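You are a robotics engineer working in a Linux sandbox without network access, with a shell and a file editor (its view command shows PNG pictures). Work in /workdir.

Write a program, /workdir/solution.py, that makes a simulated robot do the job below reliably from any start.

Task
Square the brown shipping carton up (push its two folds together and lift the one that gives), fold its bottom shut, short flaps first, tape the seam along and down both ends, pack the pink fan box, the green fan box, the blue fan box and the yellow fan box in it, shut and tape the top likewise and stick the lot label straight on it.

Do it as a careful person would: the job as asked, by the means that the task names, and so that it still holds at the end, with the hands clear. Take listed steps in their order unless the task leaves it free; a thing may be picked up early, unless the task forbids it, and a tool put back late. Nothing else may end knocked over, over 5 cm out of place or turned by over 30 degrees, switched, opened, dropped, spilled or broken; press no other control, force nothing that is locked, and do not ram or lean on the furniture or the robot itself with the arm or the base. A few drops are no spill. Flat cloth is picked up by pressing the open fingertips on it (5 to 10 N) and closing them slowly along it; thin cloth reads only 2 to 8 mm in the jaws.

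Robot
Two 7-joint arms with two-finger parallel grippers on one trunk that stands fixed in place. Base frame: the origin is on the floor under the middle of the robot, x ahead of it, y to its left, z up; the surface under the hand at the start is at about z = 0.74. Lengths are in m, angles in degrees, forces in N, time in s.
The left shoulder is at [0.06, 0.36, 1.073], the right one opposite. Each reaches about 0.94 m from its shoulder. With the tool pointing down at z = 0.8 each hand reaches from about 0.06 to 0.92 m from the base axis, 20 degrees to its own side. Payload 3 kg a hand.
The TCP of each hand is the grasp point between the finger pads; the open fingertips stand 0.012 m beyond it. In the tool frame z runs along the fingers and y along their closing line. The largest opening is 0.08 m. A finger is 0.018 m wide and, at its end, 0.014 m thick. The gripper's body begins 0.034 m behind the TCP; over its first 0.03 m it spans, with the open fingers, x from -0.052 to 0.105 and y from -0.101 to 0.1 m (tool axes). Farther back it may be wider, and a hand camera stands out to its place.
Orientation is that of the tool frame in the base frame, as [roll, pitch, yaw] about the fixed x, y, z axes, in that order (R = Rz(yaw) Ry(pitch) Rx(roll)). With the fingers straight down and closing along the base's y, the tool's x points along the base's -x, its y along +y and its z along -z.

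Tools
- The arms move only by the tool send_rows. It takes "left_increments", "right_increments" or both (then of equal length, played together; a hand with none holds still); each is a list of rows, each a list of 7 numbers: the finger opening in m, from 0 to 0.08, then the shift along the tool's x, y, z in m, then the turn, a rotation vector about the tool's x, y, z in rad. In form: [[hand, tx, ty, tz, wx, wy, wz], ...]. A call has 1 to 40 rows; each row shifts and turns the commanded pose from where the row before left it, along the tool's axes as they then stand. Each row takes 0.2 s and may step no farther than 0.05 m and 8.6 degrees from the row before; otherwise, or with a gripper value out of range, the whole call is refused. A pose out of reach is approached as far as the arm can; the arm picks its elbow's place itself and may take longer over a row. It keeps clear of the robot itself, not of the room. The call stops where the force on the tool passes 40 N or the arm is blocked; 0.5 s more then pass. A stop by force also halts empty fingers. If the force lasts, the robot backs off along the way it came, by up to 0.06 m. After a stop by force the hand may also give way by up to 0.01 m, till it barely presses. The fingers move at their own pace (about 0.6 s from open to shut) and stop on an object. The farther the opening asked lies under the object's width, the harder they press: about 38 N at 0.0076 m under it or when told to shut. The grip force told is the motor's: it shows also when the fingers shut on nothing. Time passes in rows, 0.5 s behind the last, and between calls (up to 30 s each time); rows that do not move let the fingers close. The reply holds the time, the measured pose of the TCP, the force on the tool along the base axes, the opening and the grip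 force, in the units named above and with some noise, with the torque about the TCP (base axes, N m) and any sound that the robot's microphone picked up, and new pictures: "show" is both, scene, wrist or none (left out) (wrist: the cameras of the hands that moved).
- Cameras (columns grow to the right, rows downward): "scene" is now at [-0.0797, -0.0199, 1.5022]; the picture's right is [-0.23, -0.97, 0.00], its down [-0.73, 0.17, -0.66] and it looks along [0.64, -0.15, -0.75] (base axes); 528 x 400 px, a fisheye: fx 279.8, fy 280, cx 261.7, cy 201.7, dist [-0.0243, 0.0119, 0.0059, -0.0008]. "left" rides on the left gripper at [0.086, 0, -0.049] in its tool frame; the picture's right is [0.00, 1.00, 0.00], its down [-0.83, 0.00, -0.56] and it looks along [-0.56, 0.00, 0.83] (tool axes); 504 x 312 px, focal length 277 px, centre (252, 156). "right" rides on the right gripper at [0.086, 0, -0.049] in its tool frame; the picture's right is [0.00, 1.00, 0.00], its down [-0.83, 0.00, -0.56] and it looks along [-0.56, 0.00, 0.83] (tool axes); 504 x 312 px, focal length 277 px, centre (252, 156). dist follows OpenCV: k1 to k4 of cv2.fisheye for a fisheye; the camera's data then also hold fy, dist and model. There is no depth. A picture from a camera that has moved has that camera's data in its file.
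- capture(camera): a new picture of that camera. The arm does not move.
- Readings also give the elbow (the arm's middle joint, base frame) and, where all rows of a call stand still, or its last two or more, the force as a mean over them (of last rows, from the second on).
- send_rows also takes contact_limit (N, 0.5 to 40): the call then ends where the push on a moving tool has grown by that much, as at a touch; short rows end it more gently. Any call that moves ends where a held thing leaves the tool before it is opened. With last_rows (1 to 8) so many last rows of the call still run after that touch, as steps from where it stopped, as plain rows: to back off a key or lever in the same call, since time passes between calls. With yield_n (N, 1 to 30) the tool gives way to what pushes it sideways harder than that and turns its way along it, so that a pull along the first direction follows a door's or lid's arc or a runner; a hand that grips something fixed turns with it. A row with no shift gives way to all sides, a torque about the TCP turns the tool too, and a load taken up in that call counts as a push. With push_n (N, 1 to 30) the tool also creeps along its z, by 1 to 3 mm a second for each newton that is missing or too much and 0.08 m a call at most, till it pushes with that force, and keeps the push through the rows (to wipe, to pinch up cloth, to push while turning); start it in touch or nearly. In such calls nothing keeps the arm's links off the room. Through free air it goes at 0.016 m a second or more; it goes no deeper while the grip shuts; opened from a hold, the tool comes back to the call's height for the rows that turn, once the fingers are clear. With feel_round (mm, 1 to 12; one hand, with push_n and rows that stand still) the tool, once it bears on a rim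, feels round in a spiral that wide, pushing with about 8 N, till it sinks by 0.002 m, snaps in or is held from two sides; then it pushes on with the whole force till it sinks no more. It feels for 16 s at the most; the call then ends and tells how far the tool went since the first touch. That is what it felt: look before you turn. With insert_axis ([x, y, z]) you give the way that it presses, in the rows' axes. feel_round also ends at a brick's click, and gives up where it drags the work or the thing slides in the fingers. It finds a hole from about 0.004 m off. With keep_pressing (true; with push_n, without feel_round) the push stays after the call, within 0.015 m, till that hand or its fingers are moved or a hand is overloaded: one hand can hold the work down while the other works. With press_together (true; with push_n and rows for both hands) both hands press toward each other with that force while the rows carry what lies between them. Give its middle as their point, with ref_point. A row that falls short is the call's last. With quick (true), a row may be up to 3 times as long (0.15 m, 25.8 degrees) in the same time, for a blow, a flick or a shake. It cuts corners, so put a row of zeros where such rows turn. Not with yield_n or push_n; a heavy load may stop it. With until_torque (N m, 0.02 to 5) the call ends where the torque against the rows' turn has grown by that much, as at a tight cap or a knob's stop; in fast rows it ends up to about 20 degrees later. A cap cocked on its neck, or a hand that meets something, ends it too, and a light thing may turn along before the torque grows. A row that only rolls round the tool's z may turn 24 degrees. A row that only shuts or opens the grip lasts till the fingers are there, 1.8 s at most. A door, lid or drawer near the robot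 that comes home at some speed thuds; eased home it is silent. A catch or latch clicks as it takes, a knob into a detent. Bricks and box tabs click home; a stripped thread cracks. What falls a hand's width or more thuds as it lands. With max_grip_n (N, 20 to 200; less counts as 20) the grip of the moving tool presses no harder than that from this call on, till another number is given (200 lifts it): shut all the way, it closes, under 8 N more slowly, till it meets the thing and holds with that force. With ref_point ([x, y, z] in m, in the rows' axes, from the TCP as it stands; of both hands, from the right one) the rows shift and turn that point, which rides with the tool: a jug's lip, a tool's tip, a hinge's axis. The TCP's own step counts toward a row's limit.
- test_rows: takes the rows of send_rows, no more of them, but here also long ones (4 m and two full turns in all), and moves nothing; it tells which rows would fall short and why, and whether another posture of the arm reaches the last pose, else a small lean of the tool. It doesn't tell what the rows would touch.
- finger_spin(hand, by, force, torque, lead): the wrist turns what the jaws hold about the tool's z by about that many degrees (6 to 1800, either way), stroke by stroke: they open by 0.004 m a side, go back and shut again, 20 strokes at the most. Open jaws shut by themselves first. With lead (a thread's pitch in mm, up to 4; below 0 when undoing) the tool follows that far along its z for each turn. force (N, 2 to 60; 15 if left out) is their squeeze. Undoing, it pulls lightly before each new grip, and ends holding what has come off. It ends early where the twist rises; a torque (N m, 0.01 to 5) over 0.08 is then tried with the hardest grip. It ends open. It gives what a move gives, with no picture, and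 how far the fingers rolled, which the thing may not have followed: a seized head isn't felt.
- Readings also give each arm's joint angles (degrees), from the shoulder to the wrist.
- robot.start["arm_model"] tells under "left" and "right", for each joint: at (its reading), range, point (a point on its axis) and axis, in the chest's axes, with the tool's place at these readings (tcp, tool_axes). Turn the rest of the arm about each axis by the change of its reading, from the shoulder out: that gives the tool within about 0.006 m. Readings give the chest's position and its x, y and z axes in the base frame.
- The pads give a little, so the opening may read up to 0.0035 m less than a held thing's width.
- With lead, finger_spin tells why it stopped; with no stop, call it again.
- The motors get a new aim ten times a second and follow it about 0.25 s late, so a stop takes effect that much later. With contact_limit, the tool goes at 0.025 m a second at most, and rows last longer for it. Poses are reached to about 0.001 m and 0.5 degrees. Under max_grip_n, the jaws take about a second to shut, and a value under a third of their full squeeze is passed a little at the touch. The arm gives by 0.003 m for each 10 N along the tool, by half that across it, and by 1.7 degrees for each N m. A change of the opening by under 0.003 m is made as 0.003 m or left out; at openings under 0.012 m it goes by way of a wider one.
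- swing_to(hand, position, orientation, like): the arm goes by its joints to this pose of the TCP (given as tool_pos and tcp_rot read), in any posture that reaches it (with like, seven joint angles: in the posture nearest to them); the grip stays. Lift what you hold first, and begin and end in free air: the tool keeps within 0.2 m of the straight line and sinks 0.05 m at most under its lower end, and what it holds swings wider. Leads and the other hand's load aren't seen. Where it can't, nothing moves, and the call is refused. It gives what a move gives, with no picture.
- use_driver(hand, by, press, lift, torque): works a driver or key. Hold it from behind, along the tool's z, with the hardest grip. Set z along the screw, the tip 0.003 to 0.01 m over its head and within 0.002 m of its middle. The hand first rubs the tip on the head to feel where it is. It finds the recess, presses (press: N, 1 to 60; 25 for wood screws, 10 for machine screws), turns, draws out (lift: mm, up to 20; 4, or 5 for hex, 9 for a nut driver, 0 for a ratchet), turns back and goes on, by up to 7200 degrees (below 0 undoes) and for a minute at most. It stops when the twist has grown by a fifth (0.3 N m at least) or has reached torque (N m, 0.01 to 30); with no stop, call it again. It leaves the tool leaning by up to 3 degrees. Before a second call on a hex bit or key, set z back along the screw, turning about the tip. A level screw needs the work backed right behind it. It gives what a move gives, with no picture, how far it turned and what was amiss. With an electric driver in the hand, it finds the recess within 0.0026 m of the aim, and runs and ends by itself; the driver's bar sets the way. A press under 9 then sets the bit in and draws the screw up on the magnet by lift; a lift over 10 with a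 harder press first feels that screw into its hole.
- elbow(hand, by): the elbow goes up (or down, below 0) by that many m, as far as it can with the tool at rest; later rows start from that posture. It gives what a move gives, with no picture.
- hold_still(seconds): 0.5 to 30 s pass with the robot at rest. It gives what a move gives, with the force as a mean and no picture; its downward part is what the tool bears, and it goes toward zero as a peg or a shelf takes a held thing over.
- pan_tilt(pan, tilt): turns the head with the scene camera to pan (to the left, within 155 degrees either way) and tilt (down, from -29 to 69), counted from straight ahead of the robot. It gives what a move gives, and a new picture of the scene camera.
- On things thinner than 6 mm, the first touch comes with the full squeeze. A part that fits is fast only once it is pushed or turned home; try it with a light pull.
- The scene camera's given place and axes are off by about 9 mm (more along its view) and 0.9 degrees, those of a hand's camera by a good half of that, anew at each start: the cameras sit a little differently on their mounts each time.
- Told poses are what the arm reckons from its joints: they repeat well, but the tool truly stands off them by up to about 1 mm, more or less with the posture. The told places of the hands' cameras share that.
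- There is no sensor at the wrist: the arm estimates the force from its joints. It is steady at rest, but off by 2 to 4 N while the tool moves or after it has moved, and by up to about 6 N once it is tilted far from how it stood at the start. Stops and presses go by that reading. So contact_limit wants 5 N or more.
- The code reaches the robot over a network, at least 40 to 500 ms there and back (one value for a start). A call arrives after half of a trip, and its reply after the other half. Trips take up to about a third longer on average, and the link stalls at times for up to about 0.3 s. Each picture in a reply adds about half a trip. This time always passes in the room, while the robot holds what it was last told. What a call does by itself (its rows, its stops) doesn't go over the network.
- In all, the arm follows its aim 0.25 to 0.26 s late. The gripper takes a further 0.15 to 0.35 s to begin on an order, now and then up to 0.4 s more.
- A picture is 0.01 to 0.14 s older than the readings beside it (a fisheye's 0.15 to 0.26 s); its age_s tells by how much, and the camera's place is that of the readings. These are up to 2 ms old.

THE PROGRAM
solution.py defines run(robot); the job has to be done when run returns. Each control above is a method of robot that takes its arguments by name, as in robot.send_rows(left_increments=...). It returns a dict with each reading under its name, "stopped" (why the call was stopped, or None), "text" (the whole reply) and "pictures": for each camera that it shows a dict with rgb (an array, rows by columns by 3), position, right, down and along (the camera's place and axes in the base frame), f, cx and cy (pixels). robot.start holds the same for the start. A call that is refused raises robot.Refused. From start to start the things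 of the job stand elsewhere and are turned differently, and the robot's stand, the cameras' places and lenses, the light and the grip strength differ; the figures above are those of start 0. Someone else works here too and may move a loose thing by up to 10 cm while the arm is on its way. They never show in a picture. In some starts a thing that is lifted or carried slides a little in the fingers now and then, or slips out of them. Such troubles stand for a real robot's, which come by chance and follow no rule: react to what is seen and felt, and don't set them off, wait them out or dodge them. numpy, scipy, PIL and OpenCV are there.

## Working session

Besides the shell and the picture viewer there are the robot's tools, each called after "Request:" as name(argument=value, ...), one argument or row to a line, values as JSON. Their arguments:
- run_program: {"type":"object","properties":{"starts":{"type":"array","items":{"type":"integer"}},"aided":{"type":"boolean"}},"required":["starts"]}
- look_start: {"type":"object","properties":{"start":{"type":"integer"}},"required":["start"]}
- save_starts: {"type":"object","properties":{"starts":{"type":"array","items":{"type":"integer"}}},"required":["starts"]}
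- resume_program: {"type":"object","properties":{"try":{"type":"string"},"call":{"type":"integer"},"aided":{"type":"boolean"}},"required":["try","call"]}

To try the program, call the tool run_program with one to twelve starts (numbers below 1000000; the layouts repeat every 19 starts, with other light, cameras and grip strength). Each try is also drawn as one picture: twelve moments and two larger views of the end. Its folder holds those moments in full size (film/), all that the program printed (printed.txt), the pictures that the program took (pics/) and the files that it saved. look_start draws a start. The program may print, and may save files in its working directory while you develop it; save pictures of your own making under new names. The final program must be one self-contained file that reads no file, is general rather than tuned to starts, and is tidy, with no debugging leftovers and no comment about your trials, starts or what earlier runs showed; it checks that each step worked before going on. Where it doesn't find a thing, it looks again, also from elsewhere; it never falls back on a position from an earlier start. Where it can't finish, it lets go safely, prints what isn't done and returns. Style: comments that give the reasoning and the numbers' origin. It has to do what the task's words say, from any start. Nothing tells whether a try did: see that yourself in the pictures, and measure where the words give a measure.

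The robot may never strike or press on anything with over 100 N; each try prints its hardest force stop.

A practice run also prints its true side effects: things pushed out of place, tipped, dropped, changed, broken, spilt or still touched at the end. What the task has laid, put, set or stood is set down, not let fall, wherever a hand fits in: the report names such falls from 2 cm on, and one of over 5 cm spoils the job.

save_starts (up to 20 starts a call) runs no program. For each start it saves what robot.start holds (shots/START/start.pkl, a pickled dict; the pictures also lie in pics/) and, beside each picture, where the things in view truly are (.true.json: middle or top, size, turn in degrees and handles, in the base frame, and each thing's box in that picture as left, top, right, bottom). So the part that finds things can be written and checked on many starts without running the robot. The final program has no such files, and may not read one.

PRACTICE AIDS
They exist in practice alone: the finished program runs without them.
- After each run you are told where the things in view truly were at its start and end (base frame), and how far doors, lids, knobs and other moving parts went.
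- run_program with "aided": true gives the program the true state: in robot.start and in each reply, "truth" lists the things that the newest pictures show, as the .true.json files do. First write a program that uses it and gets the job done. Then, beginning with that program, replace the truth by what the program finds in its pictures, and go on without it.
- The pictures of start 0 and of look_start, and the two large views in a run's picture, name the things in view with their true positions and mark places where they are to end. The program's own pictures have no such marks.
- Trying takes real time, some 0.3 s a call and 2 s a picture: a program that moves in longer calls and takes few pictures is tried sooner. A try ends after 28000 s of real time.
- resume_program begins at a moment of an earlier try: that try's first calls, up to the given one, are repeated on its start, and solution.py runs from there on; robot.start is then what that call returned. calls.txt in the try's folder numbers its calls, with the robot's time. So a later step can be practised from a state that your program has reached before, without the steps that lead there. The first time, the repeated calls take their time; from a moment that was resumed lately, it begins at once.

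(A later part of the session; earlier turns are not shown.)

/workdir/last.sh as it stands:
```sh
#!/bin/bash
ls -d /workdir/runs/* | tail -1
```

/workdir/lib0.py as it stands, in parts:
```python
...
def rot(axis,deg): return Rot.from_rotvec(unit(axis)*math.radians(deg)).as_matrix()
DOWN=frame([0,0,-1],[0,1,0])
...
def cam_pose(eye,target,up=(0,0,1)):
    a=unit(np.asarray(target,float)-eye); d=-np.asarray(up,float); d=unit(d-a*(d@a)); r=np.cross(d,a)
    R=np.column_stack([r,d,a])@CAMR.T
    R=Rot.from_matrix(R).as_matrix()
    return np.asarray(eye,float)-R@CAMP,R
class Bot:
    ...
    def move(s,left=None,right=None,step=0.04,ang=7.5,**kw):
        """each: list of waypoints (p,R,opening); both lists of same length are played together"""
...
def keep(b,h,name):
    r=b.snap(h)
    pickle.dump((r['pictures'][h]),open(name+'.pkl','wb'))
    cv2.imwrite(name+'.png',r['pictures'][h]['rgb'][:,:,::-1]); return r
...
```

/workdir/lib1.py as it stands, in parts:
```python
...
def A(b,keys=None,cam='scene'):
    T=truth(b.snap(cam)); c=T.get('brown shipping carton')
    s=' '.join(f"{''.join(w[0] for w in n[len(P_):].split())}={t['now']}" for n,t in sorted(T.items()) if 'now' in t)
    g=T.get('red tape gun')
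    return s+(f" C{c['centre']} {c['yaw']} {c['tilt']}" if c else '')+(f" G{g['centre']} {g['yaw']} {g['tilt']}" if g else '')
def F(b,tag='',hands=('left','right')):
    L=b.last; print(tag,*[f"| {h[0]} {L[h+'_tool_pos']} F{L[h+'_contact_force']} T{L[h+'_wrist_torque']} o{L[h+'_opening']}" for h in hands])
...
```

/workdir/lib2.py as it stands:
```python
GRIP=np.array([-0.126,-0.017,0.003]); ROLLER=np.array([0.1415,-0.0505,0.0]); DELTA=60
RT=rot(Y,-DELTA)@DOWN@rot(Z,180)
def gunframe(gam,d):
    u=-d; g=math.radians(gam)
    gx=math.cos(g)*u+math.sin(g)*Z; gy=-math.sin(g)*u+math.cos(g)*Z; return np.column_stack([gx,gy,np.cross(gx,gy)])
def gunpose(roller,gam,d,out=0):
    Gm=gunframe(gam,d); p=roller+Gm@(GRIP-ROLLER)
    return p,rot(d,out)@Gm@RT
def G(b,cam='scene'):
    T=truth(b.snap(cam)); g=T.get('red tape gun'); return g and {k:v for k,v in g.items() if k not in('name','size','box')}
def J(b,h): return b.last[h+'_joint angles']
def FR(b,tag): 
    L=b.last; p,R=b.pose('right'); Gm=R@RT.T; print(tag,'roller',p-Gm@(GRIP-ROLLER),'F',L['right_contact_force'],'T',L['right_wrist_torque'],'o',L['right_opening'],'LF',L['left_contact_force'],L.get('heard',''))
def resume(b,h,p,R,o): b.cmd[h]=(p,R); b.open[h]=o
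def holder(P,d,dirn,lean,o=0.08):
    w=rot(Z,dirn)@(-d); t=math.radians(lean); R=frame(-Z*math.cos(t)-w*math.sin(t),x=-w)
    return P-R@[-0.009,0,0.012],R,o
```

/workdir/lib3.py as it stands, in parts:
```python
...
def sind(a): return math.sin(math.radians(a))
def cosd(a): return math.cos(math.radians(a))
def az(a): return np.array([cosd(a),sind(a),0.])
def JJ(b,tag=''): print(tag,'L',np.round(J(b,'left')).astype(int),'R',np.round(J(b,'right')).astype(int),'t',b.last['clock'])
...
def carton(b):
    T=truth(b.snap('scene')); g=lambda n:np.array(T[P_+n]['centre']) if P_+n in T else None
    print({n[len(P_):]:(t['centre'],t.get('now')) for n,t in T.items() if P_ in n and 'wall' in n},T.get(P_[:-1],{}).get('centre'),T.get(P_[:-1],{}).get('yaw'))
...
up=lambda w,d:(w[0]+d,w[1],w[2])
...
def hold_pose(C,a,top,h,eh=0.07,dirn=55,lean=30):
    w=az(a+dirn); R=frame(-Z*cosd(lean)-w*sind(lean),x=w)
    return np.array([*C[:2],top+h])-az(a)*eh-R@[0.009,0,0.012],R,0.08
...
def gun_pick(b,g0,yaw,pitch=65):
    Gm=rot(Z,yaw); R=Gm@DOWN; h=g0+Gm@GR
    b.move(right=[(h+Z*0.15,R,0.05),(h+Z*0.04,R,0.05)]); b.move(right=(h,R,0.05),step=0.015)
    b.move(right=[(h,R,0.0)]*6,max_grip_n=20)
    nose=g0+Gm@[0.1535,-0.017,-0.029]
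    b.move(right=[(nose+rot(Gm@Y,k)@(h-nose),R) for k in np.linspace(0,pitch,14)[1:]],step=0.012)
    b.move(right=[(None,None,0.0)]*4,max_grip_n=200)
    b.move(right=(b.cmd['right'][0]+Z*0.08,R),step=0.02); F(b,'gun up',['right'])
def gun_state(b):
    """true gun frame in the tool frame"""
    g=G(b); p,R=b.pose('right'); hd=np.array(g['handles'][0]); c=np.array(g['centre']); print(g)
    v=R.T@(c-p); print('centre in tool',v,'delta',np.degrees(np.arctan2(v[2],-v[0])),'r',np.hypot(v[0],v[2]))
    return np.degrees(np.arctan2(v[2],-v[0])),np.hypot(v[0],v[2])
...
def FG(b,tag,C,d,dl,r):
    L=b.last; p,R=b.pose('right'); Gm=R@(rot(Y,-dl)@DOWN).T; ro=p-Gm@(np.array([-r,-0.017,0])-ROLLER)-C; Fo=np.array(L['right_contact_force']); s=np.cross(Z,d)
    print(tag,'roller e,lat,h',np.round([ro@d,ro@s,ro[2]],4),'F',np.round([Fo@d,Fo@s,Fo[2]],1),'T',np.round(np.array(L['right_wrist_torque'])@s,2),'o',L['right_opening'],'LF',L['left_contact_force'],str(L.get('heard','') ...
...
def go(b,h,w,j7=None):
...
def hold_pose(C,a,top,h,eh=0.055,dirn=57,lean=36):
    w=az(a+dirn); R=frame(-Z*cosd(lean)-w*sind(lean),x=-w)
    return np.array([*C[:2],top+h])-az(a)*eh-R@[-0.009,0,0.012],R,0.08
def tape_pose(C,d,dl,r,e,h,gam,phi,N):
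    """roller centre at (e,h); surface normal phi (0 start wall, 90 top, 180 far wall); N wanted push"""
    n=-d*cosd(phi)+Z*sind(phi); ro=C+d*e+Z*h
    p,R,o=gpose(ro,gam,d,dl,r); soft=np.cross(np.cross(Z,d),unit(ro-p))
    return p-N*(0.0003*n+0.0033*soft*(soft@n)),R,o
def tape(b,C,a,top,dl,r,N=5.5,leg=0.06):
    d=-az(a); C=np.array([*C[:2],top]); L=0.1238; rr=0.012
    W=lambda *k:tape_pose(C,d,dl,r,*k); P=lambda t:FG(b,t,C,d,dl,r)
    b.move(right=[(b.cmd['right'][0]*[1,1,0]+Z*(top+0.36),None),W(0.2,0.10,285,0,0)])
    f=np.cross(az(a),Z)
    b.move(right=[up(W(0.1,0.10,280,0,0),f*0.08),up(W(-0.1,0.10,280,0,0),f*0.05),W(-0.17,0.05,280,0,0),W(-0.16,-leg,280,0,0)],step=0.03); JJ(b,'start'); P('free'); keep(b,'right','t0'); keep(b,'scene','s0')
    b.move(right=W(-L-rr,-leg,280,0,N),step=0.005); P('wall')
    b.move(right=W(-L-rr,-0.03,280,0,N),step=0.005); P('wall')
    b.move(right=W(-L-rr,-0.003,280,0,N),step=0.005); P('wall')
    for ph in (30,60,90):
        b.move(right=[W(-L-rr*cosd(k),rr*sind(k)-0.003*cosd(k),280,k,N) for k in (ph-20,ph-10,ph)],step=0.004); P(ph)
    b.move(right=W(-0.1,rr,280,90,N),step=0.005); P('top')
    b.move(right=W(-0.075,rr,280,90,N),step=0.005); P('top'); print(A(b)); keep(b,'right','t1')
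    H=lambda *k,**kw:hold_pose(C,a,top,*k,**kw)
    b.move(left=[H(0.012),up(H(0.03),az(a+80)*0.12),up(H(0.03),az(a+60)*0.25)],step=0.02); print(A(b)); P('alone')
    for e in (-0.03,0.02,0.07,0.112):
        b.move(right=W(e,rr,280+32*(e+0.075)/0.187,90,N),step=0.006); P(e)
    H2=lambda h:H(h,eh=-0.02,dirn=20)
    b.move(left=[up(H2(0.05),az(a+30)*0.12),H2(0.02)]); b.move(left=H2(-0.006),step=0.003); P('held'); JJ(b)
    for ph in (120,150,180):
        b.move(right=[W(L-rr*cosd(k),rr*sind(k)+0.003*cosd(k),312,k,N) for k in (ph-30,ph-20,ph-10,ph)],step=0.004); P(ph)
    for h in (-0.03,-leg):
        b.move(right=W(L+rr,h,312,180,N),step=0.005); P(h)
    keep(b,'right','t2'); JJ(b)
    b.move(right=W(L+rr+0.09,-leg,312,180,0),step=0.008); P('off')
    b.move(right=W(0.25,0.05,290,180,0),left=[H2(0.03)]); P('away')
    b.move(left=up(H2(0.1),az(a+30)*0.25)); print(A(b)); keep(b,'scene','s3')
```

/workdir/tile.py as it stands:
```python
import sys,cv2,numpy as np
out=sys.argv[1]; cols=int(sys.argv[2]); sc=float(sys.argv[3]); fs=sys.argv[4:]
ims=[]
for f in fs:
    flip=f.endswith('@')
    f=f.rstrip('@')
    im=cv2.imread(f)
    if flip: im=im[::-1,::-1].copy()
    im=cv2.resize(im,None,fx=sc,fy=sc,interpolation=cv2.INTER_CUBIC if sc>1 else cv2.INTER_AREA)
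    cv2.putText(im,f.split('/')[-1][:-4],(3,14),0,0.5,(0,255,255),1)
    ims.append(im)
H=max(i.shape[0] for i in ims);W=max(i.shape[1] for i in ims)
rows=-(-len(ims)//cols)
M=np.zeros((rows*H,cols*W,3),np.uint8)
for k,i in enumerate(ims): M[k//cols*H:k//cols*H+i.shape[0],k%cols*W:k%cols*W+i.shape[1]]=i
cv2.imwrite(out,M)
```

Request:
resume_program(
  try="034_start4",
  call=67,
  aided=true,
)

```text
start 4: the program crashed; ended at 255 s after 34 calls; force stops 0; side effects: pk gun is still touched; picture: runs/035_start4/film.png
truly, at the start (base frame, m): brown shipping carton middle [0.545, -0.085, 0.742], turned -90.0 degrees; pink fan box middle [0.51, 0.115, 0.759], turned 0.0 degrees; brown shipping carton inside top [0.5, -0.085, 0.828], turned -90.0 degrees; green fan box middle [0.643, 0.307, 0.759], turned 76.0 degrees; blue fan box middle [0.512, 0.334, 0.759], turned 163.0 degrees; yellow fan box middle [0.744, 0.33, 0.759], turned -110.0 degrees; lot label middle [0.695, 0.13, 0.815], turned -90.0 degrees; brown shipping carton left wall middle [0.545, -0.05, 0.749], turned to 2.0 degrees (shut 90.0, open 0.0); brown shipping carton left bottom flap middle [0.455, -0.05, 0.749], turned to 0.0 degrees (shut 90.0, open 0.0); brown shipping carton front bottom flap middle [0.451, -0.085, 0.742], turned to 0.0 degrees (shut 90.0, open 0.0); brown shipping carton left top flap middle [0.635, -0.05, 0.749], turned to 0.0 degrees (shut 90.0, open 0.0); brown shipping carton back wall middle [0.545, -0.255, 0.752], turned to 178.0 degrees (shut 90.0, open 0.0); brown shipping carton front top flap middle [0.639, -0.085, 0.742], turned to 0.0 degrees (shut 90.0, open 0.0); brown shipping carton back bottom flap middle [0.451, -0.255,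 0.752], turned to 0.0 degrees (shut 90.0, open 0.0); brown shipping carton back top flap middle [0.639, -0.255, 0.752], turned to 0.0 degrees (shut 90.0, open 0.0); label feeder middle [0.721, 0.13, 0.777], turned -90.0 degrees
truly, at the end (base frame, m): brown shipping carton middle [0.397, -0.108, 0.876], turned -131.0 degrees; pink fan box middle [0.51, 0.115, 0.759], turned 0.0 degrees; green fan box middle [0.643, 0.307, 0.759], turned 76.0 degrees; blue fan box middle [0.512, 0.334, 0.759], turned 163.0 degrees; yellow fan box middle [0.744, 0.33, 0.759], turned -110.0 degrees; lot label middle [0.695, 0.13, 0.815], turned -90.0 degrees; brown shipping carton left bottom flap middle [0.511, -0.108, 0.923], turned to 90.1 degrees (shut 90.0, open 0.0); brown shipping carton front bottom flap middle [0.42, -0.128, 0.958], turned to 44.3 degrees (shut 90.0, open 0.0); brown shipping carton left wall middle [0.541, -0.076, 0.876], turned to 87.8 degrees (shut 90.0, open 0.0); brown shipping carton back bottom flap middle [0.499, -0.206, 0.956], turned to 47.1 degrees (shut 90.0, open 0.0); red tape gun middle [0.465, -0.365, 1.067], turned 67.0 degrees; brown shipping carton right bottom flap middle [0.409, -0.228, 0.923], turned to 90.2 degrees (shut 90.0, open 0.0); brown shipping carton back wall middle [0.523, -0.227, 0.876], turned to 92.2 degrees (shut 90.0, open 0.0); brown shipping carton left top flap middle [0.54, -0.077, 0.787], turned to 1.3 degrees (shut 90.0, open 0.0); brown shipping carton front top flap middle [0.399, -0.109, 0.783], turned to 2.6 degrees (shut 90.0, open 0.0); brown shipping carton right wall middle [0.38, -0.259, 0.876], turned to 87.8 degrees (shut 90.0, open 0.0)
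truly, parts that move: brown shipping carton left wall turns from 90 (shut) to 0 (open) degrees: 2 at the start, 2 to 90.2 on the way, 87.8 at the end; brown shipping carton left bottom flap turns from 90 (shut) to 0 (open) degrees: 0 at the start, 0 to 148.7 on the way, 90.1 at the end; brown shipping carton front bottom flap turns from 90 (shut) to 0 (open) degrees: 0 at the start, 0 to 84.8 on the way, 44.3 at the end; brown shipping carton left top flap turns from 90 (shut) to 0 (open) degrees: 0 at the start, 0 to 1.3 on the way, 1.3 at the end; brown shipping carton back wall turns from 90 (shut) to 0 (open) degrees: 178 at the start, 89.8 to 178 on the way, 92.2 at the end; brown shipping carton front top flap turns from 90 (shut) to 0 (open) degrees: 0 at the start, 0 to 11.3 on the way, 2.6 at the end; brown shipping carton back bottom flap turns from 90 (shut) to 0 (open) degrees: 0 at the start, 0 to 80.9 on the way, 47.1 at the end; brown shipping carton back top flap turns from 90 (shut) to 0 (open) degrees: 0 at the start, -0.2 to 3.7 on the way, 3.7 at the end
87 39] t 209.8
free roller e,lat,h [-0.1598  0.0015 -0.0617] F [ 0.3 -0.2 -5.1] T -0.1 o 0.0221 LF [1.4, 2.4, 21.3] 
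wall roller e,lat,h [-0.1294  0.0011 -0.0603] F [-5.9  1.2 -5.2] T 1.26 o 0.0221 LF [0.9, 2.0, 21.5] 
wall roller e,lat,h [-0.1285  0.001  -0.03  ] F [-4.5  1.  -5.7] T 1.32 o 0.0221 LF [1.1, 2.0, 21.2] 
wall roller e,lat,h [-0.1275  0.0012 -0.0023] F [-3.9  0.9 -3.8] T 1.05 o 0.0221 LF [1.1, 2.0, 21.4] 
30 roller e,lat,h [-0.124   0.0012  0.0033] F [-2.4  1.  -2.3] T 0.64 o 0.0221 LF [1.1, 2.0, 21.3] 
60 roller e,lat,h [-0.1218  0.0025  0.0073] F [-1.2  2.1 -5.5] T 0.25 o 0.0221 LF [0.6, 2.4, 21.6] 
90 roller e,lat,h [-0.124   0.0014  0.0101] F [-0.9  0.4 -5.1] T 0.14 o 0.0221 LF [1.1, 1.8, 21.2] 
top roller e,lat,h [-0.1141  0.0028  0.0123] F [-6.7  0.8 -6. ] T 1.4 o 0.0227 LF [1.3, 1.8, 21.1] 
top roller e,lat,h [-0.0917  0.0045  0.0123] F [-6.8  1.5 -6.8] T 1.85 o 0.0244 LF [0.6, 2.1, 21.5] 
bbf=74.4 bw=90.4 fbf=84.7 ftf=9.7 lbf=90.4 ltf=0.0 lw=89.6 C[0.428, -0.167, 0.875] -110.0 90 G[0.566, -0.084, 1.096] 68.0 90
bbf=47.4 bw=91.0 fbf=51.3 lbf=90.1 ltf=1.3 lw=89.0 rbf=90.3 rtf=0.0 rw=89.0 G[0.559, -0.109, 1.081] 58.0 88
alone roller e,lat,h [-0.0736  0.0015  0.0103] F [-0.4  1.1 -5.5] T -0.32 o 0.0221 LF [0.6, 1.4, 0.8] 
-0.03 roller e,lat,h [-0.0266 -0.0002  0.0099] F [ 0.3  1.1 -4.9] T -0.06 o 0.0221 LF [0.2, 2.5, 0.1] 
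0.02 roller e,lat,h [0.026  0.0004 0.0082] F [-0.2  0.2 -4.3] T -0.26 o 0.0221 LF [-0.4, 2.7, -1.0] 
0.07 roller e,lat,h [0.0776 0.0001 0.0057] F [-0.2  1.2 -4.8] T -0.29 o 0.0221 LF [-0.8, 2.8, -0.2] 
0.112 roller e,lat,h [0.1196 0.0015 0.0043] F [-0.2  0.6 -6.4] T -0.37 o 0.0221 LF [-1.4, 2.8, -0.5] 
STOP stopped in row 9 (left hand): the arm was blocked; the commanded pose is now the measured one []
Traceback (most recent call last):
  File "solution.py", line 277, in run
    tape(b,C,a,0.929,dl,r)
    ~~~~^^^^^^^^^^^^^^^^^^
  File "solution.py", line 260, in tape
    b.move(left=[up(H2(0.05),az(a+30)*0.12),H2(0.02)]); b.move(left=H2(-0.006),step=0.003); P('held'); JJ(b)
    ~~~~~~^^^^^^^^^^^^^^^^^^^^^^^^^^^^^^^^^^^^^^^^^^^^
  File "solution.py", line 58, in move
    if not getattr(s,'lax',False): raise RuntimeError('stop')
                                   ^^^^^^^^^^^^^^^^^^^^^^^^^^
RuntimeError: stop
```

```bash
cd /workdir && head -22 $(./last.sh)/printed.txt | cut -c1-200
```

```text
go left [  54   15    0  110    0   60 -179] [  26   24   31   98  -25   27 -162] err [-0.   0.6  0.3] [0.11 0.19 0.14] 
hold L [  30   30   25  102  -34   16 -155] R [-21 -15   1 131   0  64 -31] t 174.9
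h | l [0.5042, -0.255, 0.9599] F[1.5, 3.6, 15.1] T[0.58, -0.94, -0.33] o0.0801
bbf=68.9 btf=2.2 bw=90.4 fbf=79.7 ftf=11.3 lw=89.6 rbf=90.7 rtf=-0.0 rw=89.6 C[0.426, -0.166, 0.875] -110.0 90
h | l [0.5045, -0.2555, 0.9545] F[2.4, 2.5, 21.2] T[1.16, -1.5, -0.63] o0.0801
bbf=73.6 btf=3.4 bw=90.4 fbf=84.1 ftf=10.0 lw=89.6 rbf=90.7 rtf=-0.0 rw=89.6 C[0.428, -0.167, 0.875] -110.0 90
gun up | r [0.6501, -0.5181, 1.0888] F[0.1, 0.2, -7.1] T[-0.09, 0.25, -0.04] o0.0221
{'centre': [0.699, -0.492, 0.966], 'yaw': 10.0, 'tilt': 66, 'foot_top_z': [0.814, 1.118], 'handles': [[0.664, -0.516, 1.051]]}
centre in tool [-0.0539  0.0172  0.1223] delta 66.23581858795755 r 0.13363399716587399
start L [  39   35   13  101  -42   10 -149] R [ 8 12 16 92 20 87 39] t 209.8
free roller e,lat,h [-0.1598  0.0015 -0.0617] F [ 0.3 -0.2 -5.1] T -0.1 o 0.0221 LF [1.4, 2.4, 21.3] 
wall roller e,lat,h [-0.1294  0.0011 -0.0603] F [-5.9  1.2 -5.2] T 1.26 o 0.0221 LF [0.9, 2.0, 21.5] 
wall roller e,lat,h [-0.1285  0.001  -0.03  ] F [-4.5  1.  -5.7] T 1.32 o 0.0221 LF [1.1, 2.0, 21.2] 
wall roller e,lat,h [-0.1275  0.0012 -0.0023] F [-3.9  0.9 -3.8] T 1.05 o 0.0221 LF [1.1, 2.0, 21.4] 
30 roller e,lat,h [-0.124   0.0012  0.0033] F [-2.4  1.  -2.3] T 0.64 o 0.0221 LF [1.1, 2.0, 21.3] 
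60 roller e,lat,h [-0.1218  0.0025  0.0073] F [-1.2  2.1 -5.5] T 0.25 o 0.0221 LF [0.6, 2.4, 21.6] 
90 roller e,lat,h [-0.124   0.0014  0.0101] F [-0.9  0.4 -5.1] T 0.14 o 0.0221 LF [1.1, 1.8, 21.2] 
top roller e,lat,h [-0.1141  0.0028  0.0123] F [-6.7  0.8 -6. ] T 1.4 o 0.0227 LF [1.3, 1.8, 21.1] 
top roller e,lat,h [-0.0917  0.0045  0.0123] F [-6.8  1.5 -6.8] T 1.85 o 0.0244 LF [0.6, 2.1, 21.5] 
bbf=74.4 bw=90.4 fbf=84.7 ftf=9.7 lbf=90.4 ltf=0.0 lw=89.6 C[0.428, -0.167, 0.875] -110.0 90 G[0.566, -0.084, 1.096] 68.0 90
bbf=47.4 bw=91.0 fbf=51.3 lbf=90.1 ltf=1.3 lw=89.0 rbf=90.3 rtf=0.0 rw=89.0 G[0.559, -0.109, 1.081] 58.0 88
alone roller e,lat,h [-0.0736  0.0015  0.0103] F [-0.4  1.1 -5.5] T -0.32 o 0.0221 LF [0.6, 1.4, 0.8] 
```

```bash
cd /workdir && d=runs/035_start4 && python3 tile.py v/a.png 3 1.2 $d/s0.png $d/t0.png $d/t1.png && cat $d/calls.txt | sed -n '66,80p'
```

```text
66 166.6 s swing_to
67 167.1 s capture
68 173.4 s swing_to
69 174.9 s send_rows
70 177.6 s send_rows
71 178.0 s capture
72 180.4 s send_rows
73 180.8 s capture
74 183.5 s send_rows
75 185.0 s send_rows
76 188.7 s send_rows
77 197.5 s send_rows
78 199.4 s send_rows
79 201.1 s send_rows
80 201.5 s capture
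```

View /workdir/v/a.png

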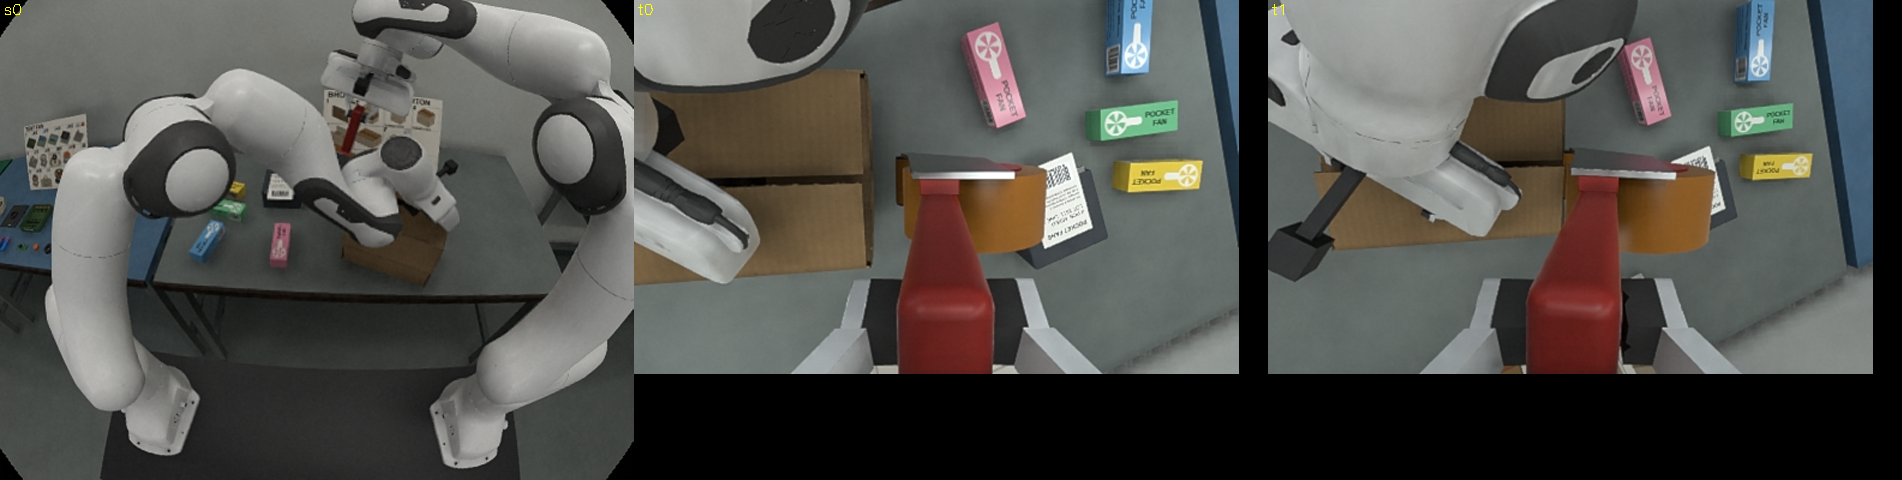

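```bash
cd /workdir && python3 - <<'EOF'
s=open('/workdir/lib3.py').read()
s=s.replace("return p-N*(0.0003*n+0.0033*soft*(soft@n)),R,o","return p-N*(0.0007*Z*n[2]+0.0030*soft*(soft@n)),R,o")
s=s.replace("H2=lambda h:H(h,eh=-0.02,dirn=20)","H2=lambda h:H(h,eh=-0.02,dirn=35,lean=25)")
open('/workdir/lib3.py','w').write(s)
EOF
cat > e15.py <<'EOF'
def run(robot):
    b=Bot(robot)
    C=np.array([0.5215,-0.2015,0]); a=70
    H=lambda h,*k:hold_pose(C,a,0.929,h,0.055,*k)
    go(b,'left',H(0.16,35,20)); b.move(left=H(0.07,35,20)); JJ(b,'hold')
    for h in (0.04,0.02,0.005,-0.002,-0.006):
        b.move(left=H(h,35,20),step=0.006); F(b,h,['left']); print(A(b))
    b.move(left=[H(-0.006,42,25),H(-0.006,50,31),H(-0.006,57,36)],ang=3); F(b,'h',['left']); print(A(b)); JJ(b)
    gun_pick(b,np.array([0.589,-0.511,0.769]),10); dl,r=gun_state(b)
    tape(b,C,a,0.929,dl,r)
EOF
cat lib0.py lib1.py lib2.py lib3.py e15.py > solution.py
```

```text
(no output)
```

Request:
resume_program(
  try="034_start4",
  call=67,
  aided=true,
)

```text
start 4: the program crashed; ended at 262 s after 42 calls; force stops 0; side effects: pk gun is still touched; picture: runs/036_start4/film.png
truly, at the start (base frame, m): brown shipping carton middle [0.545, -0.085, 0.742], turned -90.0 degrees; pink fan box middle [0.51, 0.115, 0.759], turned 0.0 degrees; brown shipping carton inside top [0.5, -0.085, 0.828], turned -90.0 degrees; green fan box middle [0.643, 0.307, 0.759], turned 76.0 degrees; blue fan box middle [0.512, 0.334, 0.759], turned 163.0 degrees; yellow fan box middle [0.744, 0.33, 0.759], turned -110.0 degrees; lot label middle [0.695, 0.13, 0.815], turned -90.0 degrees; brown shipping carton left wall middle [0.545, -0.05, 0.749], turned to 2.0 degrees (shut 90.0, open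 0.0); brown shipping carton left bottom flap middle [0.455, -0.05, 0.749], turned to 0.0 degrees (shut 90.0, open 0.0); brown shipping carton front bottom flap middle [0.451, -0.085, 0.742], turned to 0.0 degrees (shut 90.0, open 0.0); brown shipping carton left top flap middle [0.635, -0.05, 0.749], turned to 0.0 degrees (shut 90.0, open 0.0); brown shipping carton back wall middle [0.545, -0.255, 0.752], turned to 178.0 degrees (shut 90.0, open 0.0); brown shipping carton front top flap middle [0.639, -0.085, 0.742], turned to 0.0 degrees (shut 90.0, open 0.0); brown shipping carton back bottom flap middle [0.451, -0.255, 0.752], turned to 0.0 degrees (shut 90.0, open 0.0); brown shipping carton back top flap middle [0.639, -0.255, 0.752], turned to 0.0 degrees (shut 90.0, open 0.0); label feeder middle [0.721, 0.13, 0.777], turned -90.0 degrees
truly, at the end (base frame, m): brown shipping carton middle [0.439, -0.173, 0.876], turned -110.0 degrees; pink fan box middle [0.51, 0.115, 0.759], turned 0.0 degrees; green fan box middle [0.643, 0.307, 0.759], turned 76.0 degrees; blue fan box middle [0.512, 0.334, 0.759], turned 163.0 degrees; yellow fan box middle [0.744, 0.33, 0.759], turned -110.0 degrees; lot label middle [0.695, 0.13, 0.815], turned -90.0 degrees; brown shipping carton front bottom flap middle [0.479, -0.188, 0.927], turned to 90.3 degrees (shut 90.0, open 0.0); brown shipping carton back bottom flap middle [0.562, -0.215, 0.927], turned to 90.3 degrees (shut 90.0, open 0.0); brown shipping carton right bottom flap middle [0.493, -0.275, 0.923], turned to 90.8 degrees (shut 90.0, open 0.0); brown shipping carton back wall middle [0.603, -0.23, 0.876], turned to 89.2 degrees (shut 90.0, open 0.0); red tape gun middle [0.461, -0.364, 1.077], turned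 69.0 degrees; brown shipping carton right wall middle [0.479, -0.316, 0.876], turned to 90.8 degrees (shut 90.0, open 0.0); brown shipping carton front top flap middle [0.44, -0.173, 0.783], turned to 1.9 degrees (shut 90.0, open 0.0); brown shipping carton right top flap middle [0.479, -0.316, 0.787], turned to -0.0 degrees (shut 90.0, open 0.0); label feeder middle [0.721, 0.13, 0.777], turned -90.0 degrees; leaflet middle [0.939, -0.2, 0.873], turned -90.0 degrees
truly, parts that move: brown shipping carton left wall turns from 90 (shut) to 0 (open) degrees: 2 at the start, 2 to 90.8 on the way, 90.8 at the end; brown shipping carton left bottom flap turns from 90 (shut) to 0 (open) degrees: 0 at the start, 0 to 90.6 on the way, 90.6 at the end; brown shipping carton front bottom flap turns from 90 (shut) to 0 (open) degrees: 0 at the start, 0 to 90.3 on the way, 90.3 at the end; brown shipping carton left top flap turns from 90 (shut) to 0 (open) degrees: 0 at the start, 0 to 0 on the way, 0 at the end; brown shipping carton back wall turns from 90 (shut) to 0 (open) degrees: 178 at the start, 89.2 to 178 on the way, 89.2 at the end; brown shipping carton front top flap turns from 90 (shut) to 0 (open) degrees: 0 at the start, 0 to 2.3 on the way, 1.9 at the end; brown shipping carton back bottom flap turns from 90 (shut) to 0 (open) degrees: 0 at the start, 0 to 90.3 on the way, 90.3 at the end; brown shipping carton back top flap turns from 90 (shut) to 0 (open) degrees: 0 at the start, 0 to 0.8 on the way, 0.5 at the end
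 
wall roller e,lat,h [-0.1327  0.0007 -0.0608] F [-4.7  1.5 -5.4] T 1.33 o 0.0221 LF [1.2, 2.8, 6.6] 
wall roller e,lat,h [-0.1311  0.0004 -0.0305] F [-4.5  0.5 -5.5] T 1.17 o 0.0221 LF [1.0, 2.2, 6.3] rip
wall roller e,lat,h [-0.1309  0.0011 -0.0037] F [-4.2  1.7 -4.8] T 1.05 o 0.0221 LF [0.6, 2.5, 6.7] rip
30 roller e,lat,h [-0.1289  0.0018  0.0015] F [-3.1  1.8 -3.2] T 0.59 o 0.0221 LF [1.2, 2.5, 6.3] rip
60 roller e,lat,h [-0.1242  0.0017  0.0055] F [-1.7  2.7 -2.9] T 0.27 o 0.0221 LF [1.0, 2.6, 6.5] 
90 roller e,lat,h [-0.1248  0.0009  0.0071] F [-0.6  2.  -6.1] T 0.04 o 0.0221 LF [0.8, 2.4, 6.5] 
top roller e,lat,h [-0.1039  0.0006  0.012 ] F [-1.2  0.2  3.7] T 0.26 o 0.0221 LF [1.3, 2.8, 6.0] 
top roller e,lat,h [-0.0783  0.0003  0.0121] F [-0.1  0.8  2.6] T 0.37 o 0.0221 LF [0.6, 2.4, 6.7] rip
bbf=90.3 bw=89.2 fbf=90.3 ftf=2.3 lbf=90.6 ltf=0.0 lw=90.8 C[0.438, -0.172, 0.876] -110.0 90 G[0.558, -0.105, 1.089] 66.0 89
bbf=90.3 bw=89.2 fbf=90.3 ftf=2.2 lbf=90.6 rbf=90.8 C[0.439, -0.172, 0.876] -110.0 90 G[0.558, -0.104, 1.089] 69.0 90
alone roller e,lat,h [-0.0777  0.0014  0.0121] F [-0.9  1.1  3.4] T 0.18 o 0.0221 LF [1.1, 1.9, -1.3] 
-0.03 roller e,lat,h [-0.0329  0.0018  0.0116] F [-1.1  1.3  2.2] T 0.55 o 0.0221 LF [0.0, 3.2, -0.4] rip, rip, rip
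0.02 roller e,lat,h [0.019  0.0008 0.0111] F [-1.  -0.2  1.2] T 0.68 o 0.0221 LF [0.4, 3.5, -1.5] rip, rip
0.07 roller e,lat,h [0.0706 0.0004 0.0101] F [-0.8  0.9  1.6] T 0.97 o 0.0221 LF [0.6, 2.2, -0.5] rip, rip, rip
0.112 roller e,lat,h [ 0.1131 -0.0003  0.0099] F [-1.   1.2  2.2] T 1.44 o 0.0221 LF [0.5, 2.0, -0.5] rip, rip
STOP None ['left hand out of reach, approached as far as the arm can: row 9 (row 9: joint 1 at its end (1 is at the shoulder); short by 0.014 m and 0.0 degrees)']
Traceback (most recent call last):
  File "solution.py", line 278, in run
    tape(b,C,a,0.929,dl,r)
    ~~~~^^^^^^^^^^^^^^^^^^
  File "solution.py", line 260, in tape
    b.move(left=[up(H2(0.05),az(a+30)*0.12),H2(0.02)]); b.move(left=H2(-0.006),step=0.003); P('held'); JJ(b)
    ~~~~~~^^^^^^^^^^^^^^^^^^^^^^^^^^^^^^^^^^^^^^^^^^^^
  File "solution.py", line 58, in move
    if not getattr(s,'lax',False): raise RuntimeError('stop')
                                   ^^^^^^^^^^^^^^^^^^^^^^^^^^
RuntimeError: stop
```

```bash
cd /workdir && head -32 $(./last.sh)/printed.txt | cut -c1-170
```

```text
go left [  52   15    0  110    0   60 -203] [  30   31   30   80  -10   53 -196] err [ 0.4 -0.  -0.2] [ 0.  -0.   0.2] 
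hold L [  30   35   30   88  -13   43 -196] R [-21 -15   1 131   0  64 -31] t 175.8
0.04 | l [0.5036, -0.257, 0.9852] F[1.0, 2.7, 1.0] T[-0.18, -0.07, 0.0] o0.0801
bbf=52.8 btf=0.8 bw=90.2 fbf=53.3 ftf=1.5 lbf=90.5 rbf=90.8 rtf=-0.0 rw=89.8 C[0.44, -0.172, 0.876] -110.0 90 G[0.589, -0.511, 0.769] 10.0 0
0.02 | l [0.5032, -0.2575, 0.9674] F[2.1, 3.2, 5.0] T[-0.23, 0.16, 0.05] o0.0798
bbf=66.2 btf=0.5 bw=90.2 fbf=66.3 ftf=1.8 lbf=90.5 rbf=90.8 rtf=-0.0 rw=89.8 C[0.44, -0.171, 0.876] -110.0 90
0.005 | l [0.5029, -0.2576, 0.9548] F[0.3, 3.4, 9.1] T[-0.46, 0.07, 0.06] o0.0795
bbf=78.1 btf=0.3 bw=90.2 fbf=78.2 ftf=2.0 rbf=90.8 rtf=-0.0 rw=89.8 C[0.439, -0.171, 0.876] -110.0 90 G[0.589, -0.511, 0.769] 10.0 0
-0.002 | l [0.5033, -0.2574, 0.9474] F[-0.4, 4.0, 10.6] T[-0.3, 0.04, 0.1] o0.0795
bbf=85.5 btf=0.5 bw=90.2 fbf=85.6 ftf=1.9 rbf=90.8 rtf=-0.0 rw=89.8 C[0.439, -0.171, 0.876] -110.0 90 G[0.589, -0.511, 0.769] 10.0 0
-0.006 | l [0.5031, -0.2577, 0.9439] F[-1.9, 2.0, 10.8] T[-0.34, 0.04, 0.2] o0.0792
bbf=89.2 btf=0.5 bw=90.2 fbf=89.3 ftf=1.9 rbf=90.8 rtf=-0.0 rw=89.8 C[0.439, -0.171, 0.876] -110.0 90 G[0.589, -0.511, 0.769] 10.0 0
h | l [0.5019, -0.2535, 0.9436] F[1.3, 3.3, 7.3] T[-0.44, -0.12, -0.15] o0.0798
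bbf=90.3 btf=0.6 bw=89.2 fbf=90.2 ftf=2.1 rbf=90.8 rtf=-0.0 rw=90.8 C[0.439, -0.172, 0.876] -110.0 90 G[0.589, -0.511, 0.769] 10.0 0
 L [  46   34    7  103  -20    6 -164] R [-21 -15   1 131   0  64 -31] t 189.2
gun up | r [0.6507, -0.5182, 1.0882] F[-0.3, -0.5, -5.2] T[-0.07, 0.19, 0.02] o0.0221
{'centre': [0.701, -0.492, 0.967], 'yaw': 10.0, 'tilt': 65, 'foot_top_z': [0.815, 1.118], 'handles': [[0.665, -0.516, 1.051]]}
centre in tool [-0.0553  0.0178  0.1205] delta 65.34651321227462 r 0.1326249305124685
start L [  46   34    7  103  -20    6 -163] R [ 9 13 15 92 21 88 39] t 219.9
free roller e,lat,h [-0.1611  0.0018 -0.0613] F [ 1.1  0.6 -5.4] T -0.17 o 0.0221 LF [1.0, 2.7, 6.5] 
wall roller e,lat,h [-0.1327  0.0007 -0.0608] F [-4.7  1.5 -5.4] T 1.33 o 0.0221 LF [1.2, 2.8, 6.6] 
wall roller e,lat,h [-0.1311  0.0004 -0.0305] F [-4.5  0.5 -5.5] T 1.17 o 0.0221 LF [1.0, 2.2, 6.3] rip
wall roller e,lat,h [-0.1309  0.0011 -0.0037] F [-4.2  1.7 -4.8] T 1.05 o 0.0221 LF [0.6, 2.5, 6.7] rip
30 roller e,lat,h [-0.1289  0.0018  0.0015] F [-3.1  1.8 -3.2] T 0.59 o 0.0221 LF [1.2, 2.5, 6.3] rip
60 roller e,lat,h [-0.1242  0.0017  0.0055] F [-1.7  2.7 -2.9] T 0.27 o 0.0221 LF [1.0, 2.6, 6.5] 
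90 roller e,lat,h [-0.1248  0.0009  0.0071] F [-0.6  2.  -6.1] T 0.04 o 0.0221 LF [0.8, 2.4, 6.5] 
top roller e,lat,h [-0.1039  0.0006  0.012 ] F [-1.2  0.2  3.7] T 0.26 o 0.0221 LF [1.3, 2.8, 6.0] 
top roller e,lat,h [-0.0783  0.0003  0.0121] F [-0.1  0.8  2.6] T 0.37 o 0.0221 LF [0.6, 2.4, 6.7] rip
bbf=90.3 bw=89.2 fbf=90.3 ftf=2.3 lbf=90.6 ltf=0.0 lw=90.8 C[0.438, -0.172, 0.876] -110.0 90 G[0.558, -0.105, 1.089] 66.0 89
bbf=90.3 bw=89.2 fbf=90.3 ftf=2.2 lbf=90.6 rbf=90.8 C[0.439, -0.172, 0.876] -110.0 90 G[0.558, -0.104, 1.089] 69.0 90
alone roller e,lat,h [-0.0777  0.0014  0.0121] F [-0.9  1.1  3.4] T 0.18 o 0.0221 LF [1.1, 1.9, -1.3] 
-0.03 roller e,lat,h [-0.0329  0.0018  0.0116] F [-1.1  1.3  2.2] T 0.55 o 0.0221 LF [0.0, 3.2, -0.4] rip, rip, rip
```

```bash
cd /workdir && cat >> lib3.py <<'EOF'
def tape(b,C,a,top,dl,r,N=5.8,leg=0.06):
    d=-az(a); C=np.array([*C[:2],top]); L=0.1238; rr=0.012
    W=lambda *k:tape_pose(C,d,dl,r,*k); P=lambda t:FG(b,t,C,d,dl,r)
    b.move(right=[(b.cmd['right'][0]*[1,1,0]+Z*(top+0.36),None),W(0.2,0.10,285,0,0)])
    f=np.cross(az(a),Z)
    b.move(right=[up(W(0.1,0.10,280,0,0),f*0.08),up(W(-0.1,0.10,280,0,0),f*0.05),W(-0.17,0.05,280,0,0),W(-0.16,-leg,280,0,0)],step=0.03); JJ(b,'start')
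    b.move(right=W(-L-rr,-leg,280,0,N),step=0.005); P('wall')
    b.move(right=W(-L-rr,-0.006,280,0,N),step=0.005); P('wall')
    corner=lambda s,k,g:W(s*(L-0.008*sind(k)+rr*cosd(k)),rr*sind(k)-0.006*cosd(k),g,90+s*(90-k),N)
    for ph in (30,60,90):
        b.move(right=[corner(-1,k,280) for k in (ph-20,ph-10,ph)],step=0.004); P(ph)
    b.move(right=W(-0.075,rr,280,90,N),step=0.005); P('top')
    H=lambda *k,**kw:hold_pose(C,a,top,*k,**kw)
    b.move(left=[H(0.02),up(H(0.05,0.03,57,20),-f*0.16)],step=0.02); JJ(b,'aside')
    b.move(right=[W(e,rr,280+32*(e+0.075)/0.187,90,N) for e in np.linspace(-0.075,0.112,8)[1:]],step=0.006); P('end')
    b.move(left=H(0.02,-0.02),step=0.02); b.move(left=H(-0.016,-0.02),step=0.004); P('held'); JJ(b)
    for ph in (60,30,0):
        b.move(right=[corner(1,k,312) for k in (ph+30,ph+20,ph+10,ph)],step=0.004); P(ph)
    for h in (-0.03,-leg):
        b.move(right=W(L+rr,h,312,180,N),step=0.005); P(h)
    keep(b,'right','t2'); JJ(b)
    b.move(right=W(L+rr+0.09,-leg,312,180,0),step=0.008); P('off')
    b.move(right=W(0.25,0.05,290,180,0),left=[H(0.03,-0.02)]); P('away')
    b.move(left=up(H(0.15,-0.12,57,15),-f*0.05)); go(b,'left',(np.array([0.5,0.2,1.1]),DOWN)); print(A(b)); keep(b,'scene','s3')
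def gun_back(b,g0,yaw,dl,r):
    Gm=rot(Z,yaw); R=Gm@DOWN; h=g0+Gm@[-r,-0.017,0]; nose=g0+Gm@[0.1535,-0.017,-0.029]
    at=lambda k,z=0:(nose+Z*z+rot(Gm@Y,k)@(h-nose),R)
    b.move(right=[at(dl,0.1),at(dl,0.015)],step=0.03); b.move(right=at(dl,0.002),step=0.004); F(b,'nose',['right'])
    b.move(right=[at(dl,0.002)]*4,max_grip_n=20)
    b.move(right=[at(k) for k in np.linspace(dl,0,14)[1:]],step=0.012); F(b,'laid',['right']); print(G(b))
    b.move(right=[(None,None,0.05)]*5,max_grip_n=200); b.move(right=(h+Z*0.2,R)); print(G(b))
EOF
cat > e15.py <<'EOF'
def run(robot):
    b=Bot(robot)
    C=np.array([0.5215,-0.2015,0]); a=70; f=np.cross(az(a),Z)
    H=lambda h,*k:hold_pose(C,a,0.929,h,0.055,*k)
    go(b,'left',H(0.16,35,20)); b.move(left=H(0.07,35,20))
    b.move(left=H(-0.008,35,20),step=0.006)
    b.move(left=[H(-0.008,42,25),H(-0.008,50,31),H(-0.008,57,36),H(-0.014,57,36)],ang=3,step=0.003); F(b,'h',['left'])
    g0=np.array([0.589,-0.511,0.769])
    gun_pick(b,g0,10); dl,r=gun_state(b)
    tape(b,C,a,0.929,dl,r)
    dl,r=gun_state(b)
    gun_back(b,g0,10,dl,r)
    b.move(right=([0.5,-0.5,1.1],DOWN)); carton(b)
    go(b,'left',cam_pose(C+az(a)*0.3+Z*1.05,C+az(a)*0.1+Z*0.9)); keep(b,'left','lw'); go(b,'left',(np.array([0.5,0.2,1.1]),DOWN))
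    go(b,'right',cam_pose(C-az(a)*0.3+Z*1.05,C-az(a)*0.1+Z*0.9)); keep(b,'right','rw')
EOF
cat lib0.py lib1.py lib2.py lib3.py e15.py > solution.py
```

```text
(no output)
```

Request:
resume_program(
  try="034_start4",
  call=67,
  aided=true,
)

```text
start 4: the program crashed; ended at 301 s after 48 calls; force stops 0; side effects: none; picture: runs/037_start4/film.png
truly, at the start (base frame, m): brown shipping carton middle [0.545, -0.085, 0.742], turned -90.0 degrees; pink fan box middle [0.51, 0.115, 0.759], turned 0.0 degrees; brown shipping carton inside top [0.5, -0.085, 0.828], turned -90.0 degrees; green fan box middle [0.643, 0.307, 0.759], turned 76.0 degrees; blue fan box middle [0.512, 0.334, 0.759], turned 163.0 degrees; yellow fan box middle [0.744, 0.33, 0.759], turned -110.0 degrees; lot label middle [0.695, 0.13, 0.815], turned -90.0 degrees; brown shipping carton left wall middle [0.545, -0.05, 0.749], turned to 2.0 degrees (shut 90.0, open 0.0); brown shipping carton left bottom flap middle [0.455, -0.05, 0.749], turned to 0.0 degrees (shut 90.0, open 0.0); brown shipping carton front bottom flap middle [0.451, -0.085, 0.742], turned to 0.0 degrees (shut 90.0, open 0.0); brown shipping carton left top flap middle [0.635, -0.05, 0.749], turned to 0.0 degrees (shut 90.0, open 0.0); brown shipping carton back wall middle [0.545, -0.255, 0.752], turned to 178.0 degrees (shut 90.0, open 0.0); brown shipping carton front top flap middle [0.639, -0.085, 0.742], turned to 0.0 degrees (shut 90.0, open 0.0); brown shipping carton back bottom flap middle [0.451, -0.255, 0.752], turned to 0.0 degrees (shut 90.0, open 0.0); brown shipping carton back top flap middle [0.639, -0.255, 0.752], turned to 0.0 degrees (shut 90.0, open 0.0); label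 feeder middle [0.721, 0.13, 0.777], turned -90.0 degrees
truly, at the end (base frame, m): brown shipping carton middle [0.44, -0.174, 0.876], turned -110.0 degrees; pink fan box middle [0.51, 0.115, 0.759], turned 0.0 degrees; brown shipping carton inside top [0.521, -0.205, 0.921], turned -110.0 degrees; green fan box middle [0.643, 0.307, 0.759], turned 76.0 degrees; blue fan box middle [0.512, 0.334, 0.759], turned 163.0 degrees; yellow fan box middle [0.744, 0.33, 0.759], turned -110.0 degrees; lot label middle [0.695, 0.13, 0.815], turned -90.0 degrees; brown shipping carton right bottom flap middle [0.493, -0.277, 0.922], turned to 91.0 degrees (shut 90.0, open 0.0); brown shipping carton right wall middle [0.479, -0.317, 0.876], turned to 90.9 degrees (shut 90.0, open 0.0); brown shipping carton back bottom flap middle [0.563, -0.217, 0.927], turned to 90.3 degrees (shut 90.0, open 0.0); red tape gun middle [0.583, -0.512, 0.769], turned 10.0 degrees; brown shipping carton front bottom flap middle [0.48, -0.189, 0.927], turned to 90.3 degrees (shut 90.0, open 0.0); brown shipping carton right top flap middle [0.479, -0.317, 0.787], turned to -0.0 degrees (shut 90.0, open 0.0); brown shipping carton back wall middle [0.603, -0.232, 0.876], turned to 89.1 degrees (shut 90.0, open 0.0); label feeder middle [0.721, 0.13, 0.777], turned -90.0 degrees; brown shipping carton back top flap middle [0.603, -0.232, 0.783], turned to 0.8 degrees (shut 90.0, open 0.0)
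truly, parts that move: brown shipping carton left wall turns from 90 (shut) to 0 (open) degrees: 2 at the start, 2 to 2 on the way, 2 at the end; brown shipping carton left bottom flap turns from 90 (shut) to 0 (open) degrees: 0 at the start, 0 to 0 on the way, 0 at the end; brown shipping carton front bottom flap turns from 90 (shut) to 0 (open) degrees: 0 at the start, 0 to 90.3 on the way, 90.3 at the end; brown shipping carton left top flap turns from 90 (shut) to 0 (open) degrees: 0 at the start, 0 to 0 on the way, 0 at the end; brown shipping carton back wall turns from 90 (shut) to 0 (open) degrees: 178 at the start, 89.1 to 178 on the way, 89.1 at the end; brown shipping carton front top flap turns from 90 (shut) to 0 (open) degrees: 0 at the start, 0 to 1.9 on the way, 1.6 at the end; brown shipping carton back bottom flap turns from 90 (shut) to 0 (open) degrees: 0 at the start, 0 to 90.3 on the way, 90.3 at the end; brown shipping carton back top flap turns from 90 (shut) to 0 (open) degrees: 0 at the start, 0 to 2 on the way, 0.8 at the end
F [2.  1.9 7.6] T 1.89 o 0.0235 LF [0.7, 4.7, 23.5] rip
-0.06 roller e,lat,h [ 0.1126  0.0013 -0.0382] F [1.8 2.4 6.5] T 2.22 o 0.0272 LF [0.6, 4.9, 23.4] rip
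 L [  37   29   11  114  -15    1 -174] R [-14 -10 -19 128  30 100 -27] t 257.8
off roller e,lat,h [ 0.2275 -0.0011 -0.06  ] F [ 0.6  0.6 -7.3] T 0.01 o 0.0244 LF [0.0, 5.4, 24.0] rip, snap
away roller e,lat,h [ 0.251  -0.0018  0.0497] F [ 0.8  1.7 -6.7] T -0.16 o 0.0221 LF [-1.3, 1.4, -1.8] 
go left [ 20  15   0 110   0  60  20] [ 18 -15   2 131   0  64  20] err [0.  0.2 0. ] [ 0.1 -0.1 -0.1] 
fbf=90.3 rbf=91.0 rw=90.9 C[0.44, -0.174, 0.876] -110.0 90 G[0.427, -0.433, 1.126] 78.0 93
{'centre': [0.427, -0.433, 1.126], 'yaw': 78.0, 'tilt': 93, 'foot_top_z': [0.96, 1.293], 'handles': [[0.414, -0.479, 1.209]]}
centre in tool [-0.0489  0.017   0.1284] delta 69.14688481140541 r 0.1374447535628132
nose | r [0.6663, -0.5147, 1.0239] F[0.8, 0.1, -5.4] T[0.05, 0.47, 0.02] o0.0221
laid | r [0.4545, -0.5514, 0.7734] F[-1.8, -1.1, 4.1] T[0.26, -0.17, -0.02] o0.0221
{'centre': [0.583, -0.512, 0.77], 'yaw': 10.0, 'tilt': 2, 'foot_top_z': [0.737, 0.803], 'handles': [[0.494, -0.545, 0.767]]}
{'centre': [0.583, -0.512, 0.769], 'yaw': 10.0, 'tilt': 0, 'foot_top_z': [0.74, 0.798], 'handles': [[0.494, -0.545, 0.769]]}
{'right wall': ([0.479, -0.317, 0.876], 90.9)} [0.44, -0.174, 0.876] -110.0
Traceback (most recent call last):
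  File "solution.py", line 313, in run
    go(b,'left',cam_pose(C+az(a)*0.3+Z*1.05,C+az(a)*0.1+Z*0.9)); keep(b,'left','lw'); go(b,'left',(np.array([0.5,0.2,1.1]),DOWN))
    ~~^^^^^^^^^^^^^^^^^^^^^^^^^^^^^^^^^^^^^^^^^^^^^^^^^^^^^^^^^
  File "solution.py", line 220, in go
    b.swing(h,p,R,like=like); p1,R1=b.pose(h)
    ~~~~~~~^^^^^^^^^^^^^^^^^
  File "solution.py", line 64, in swing
    r=s.call('swing_to',hand=h,position=[float(v) for v in p],orientation=[float(v) for v in Rot.from_matrix(R).as_euler('xyz',degrees=True)],**k)
  File "solution.py", line 29, in call
    r=getattr(s.r,name)(**k); s.last.pop('heard',None); s.last.update(r); return r
Refused: null is not a number from -1000 to 1000
```

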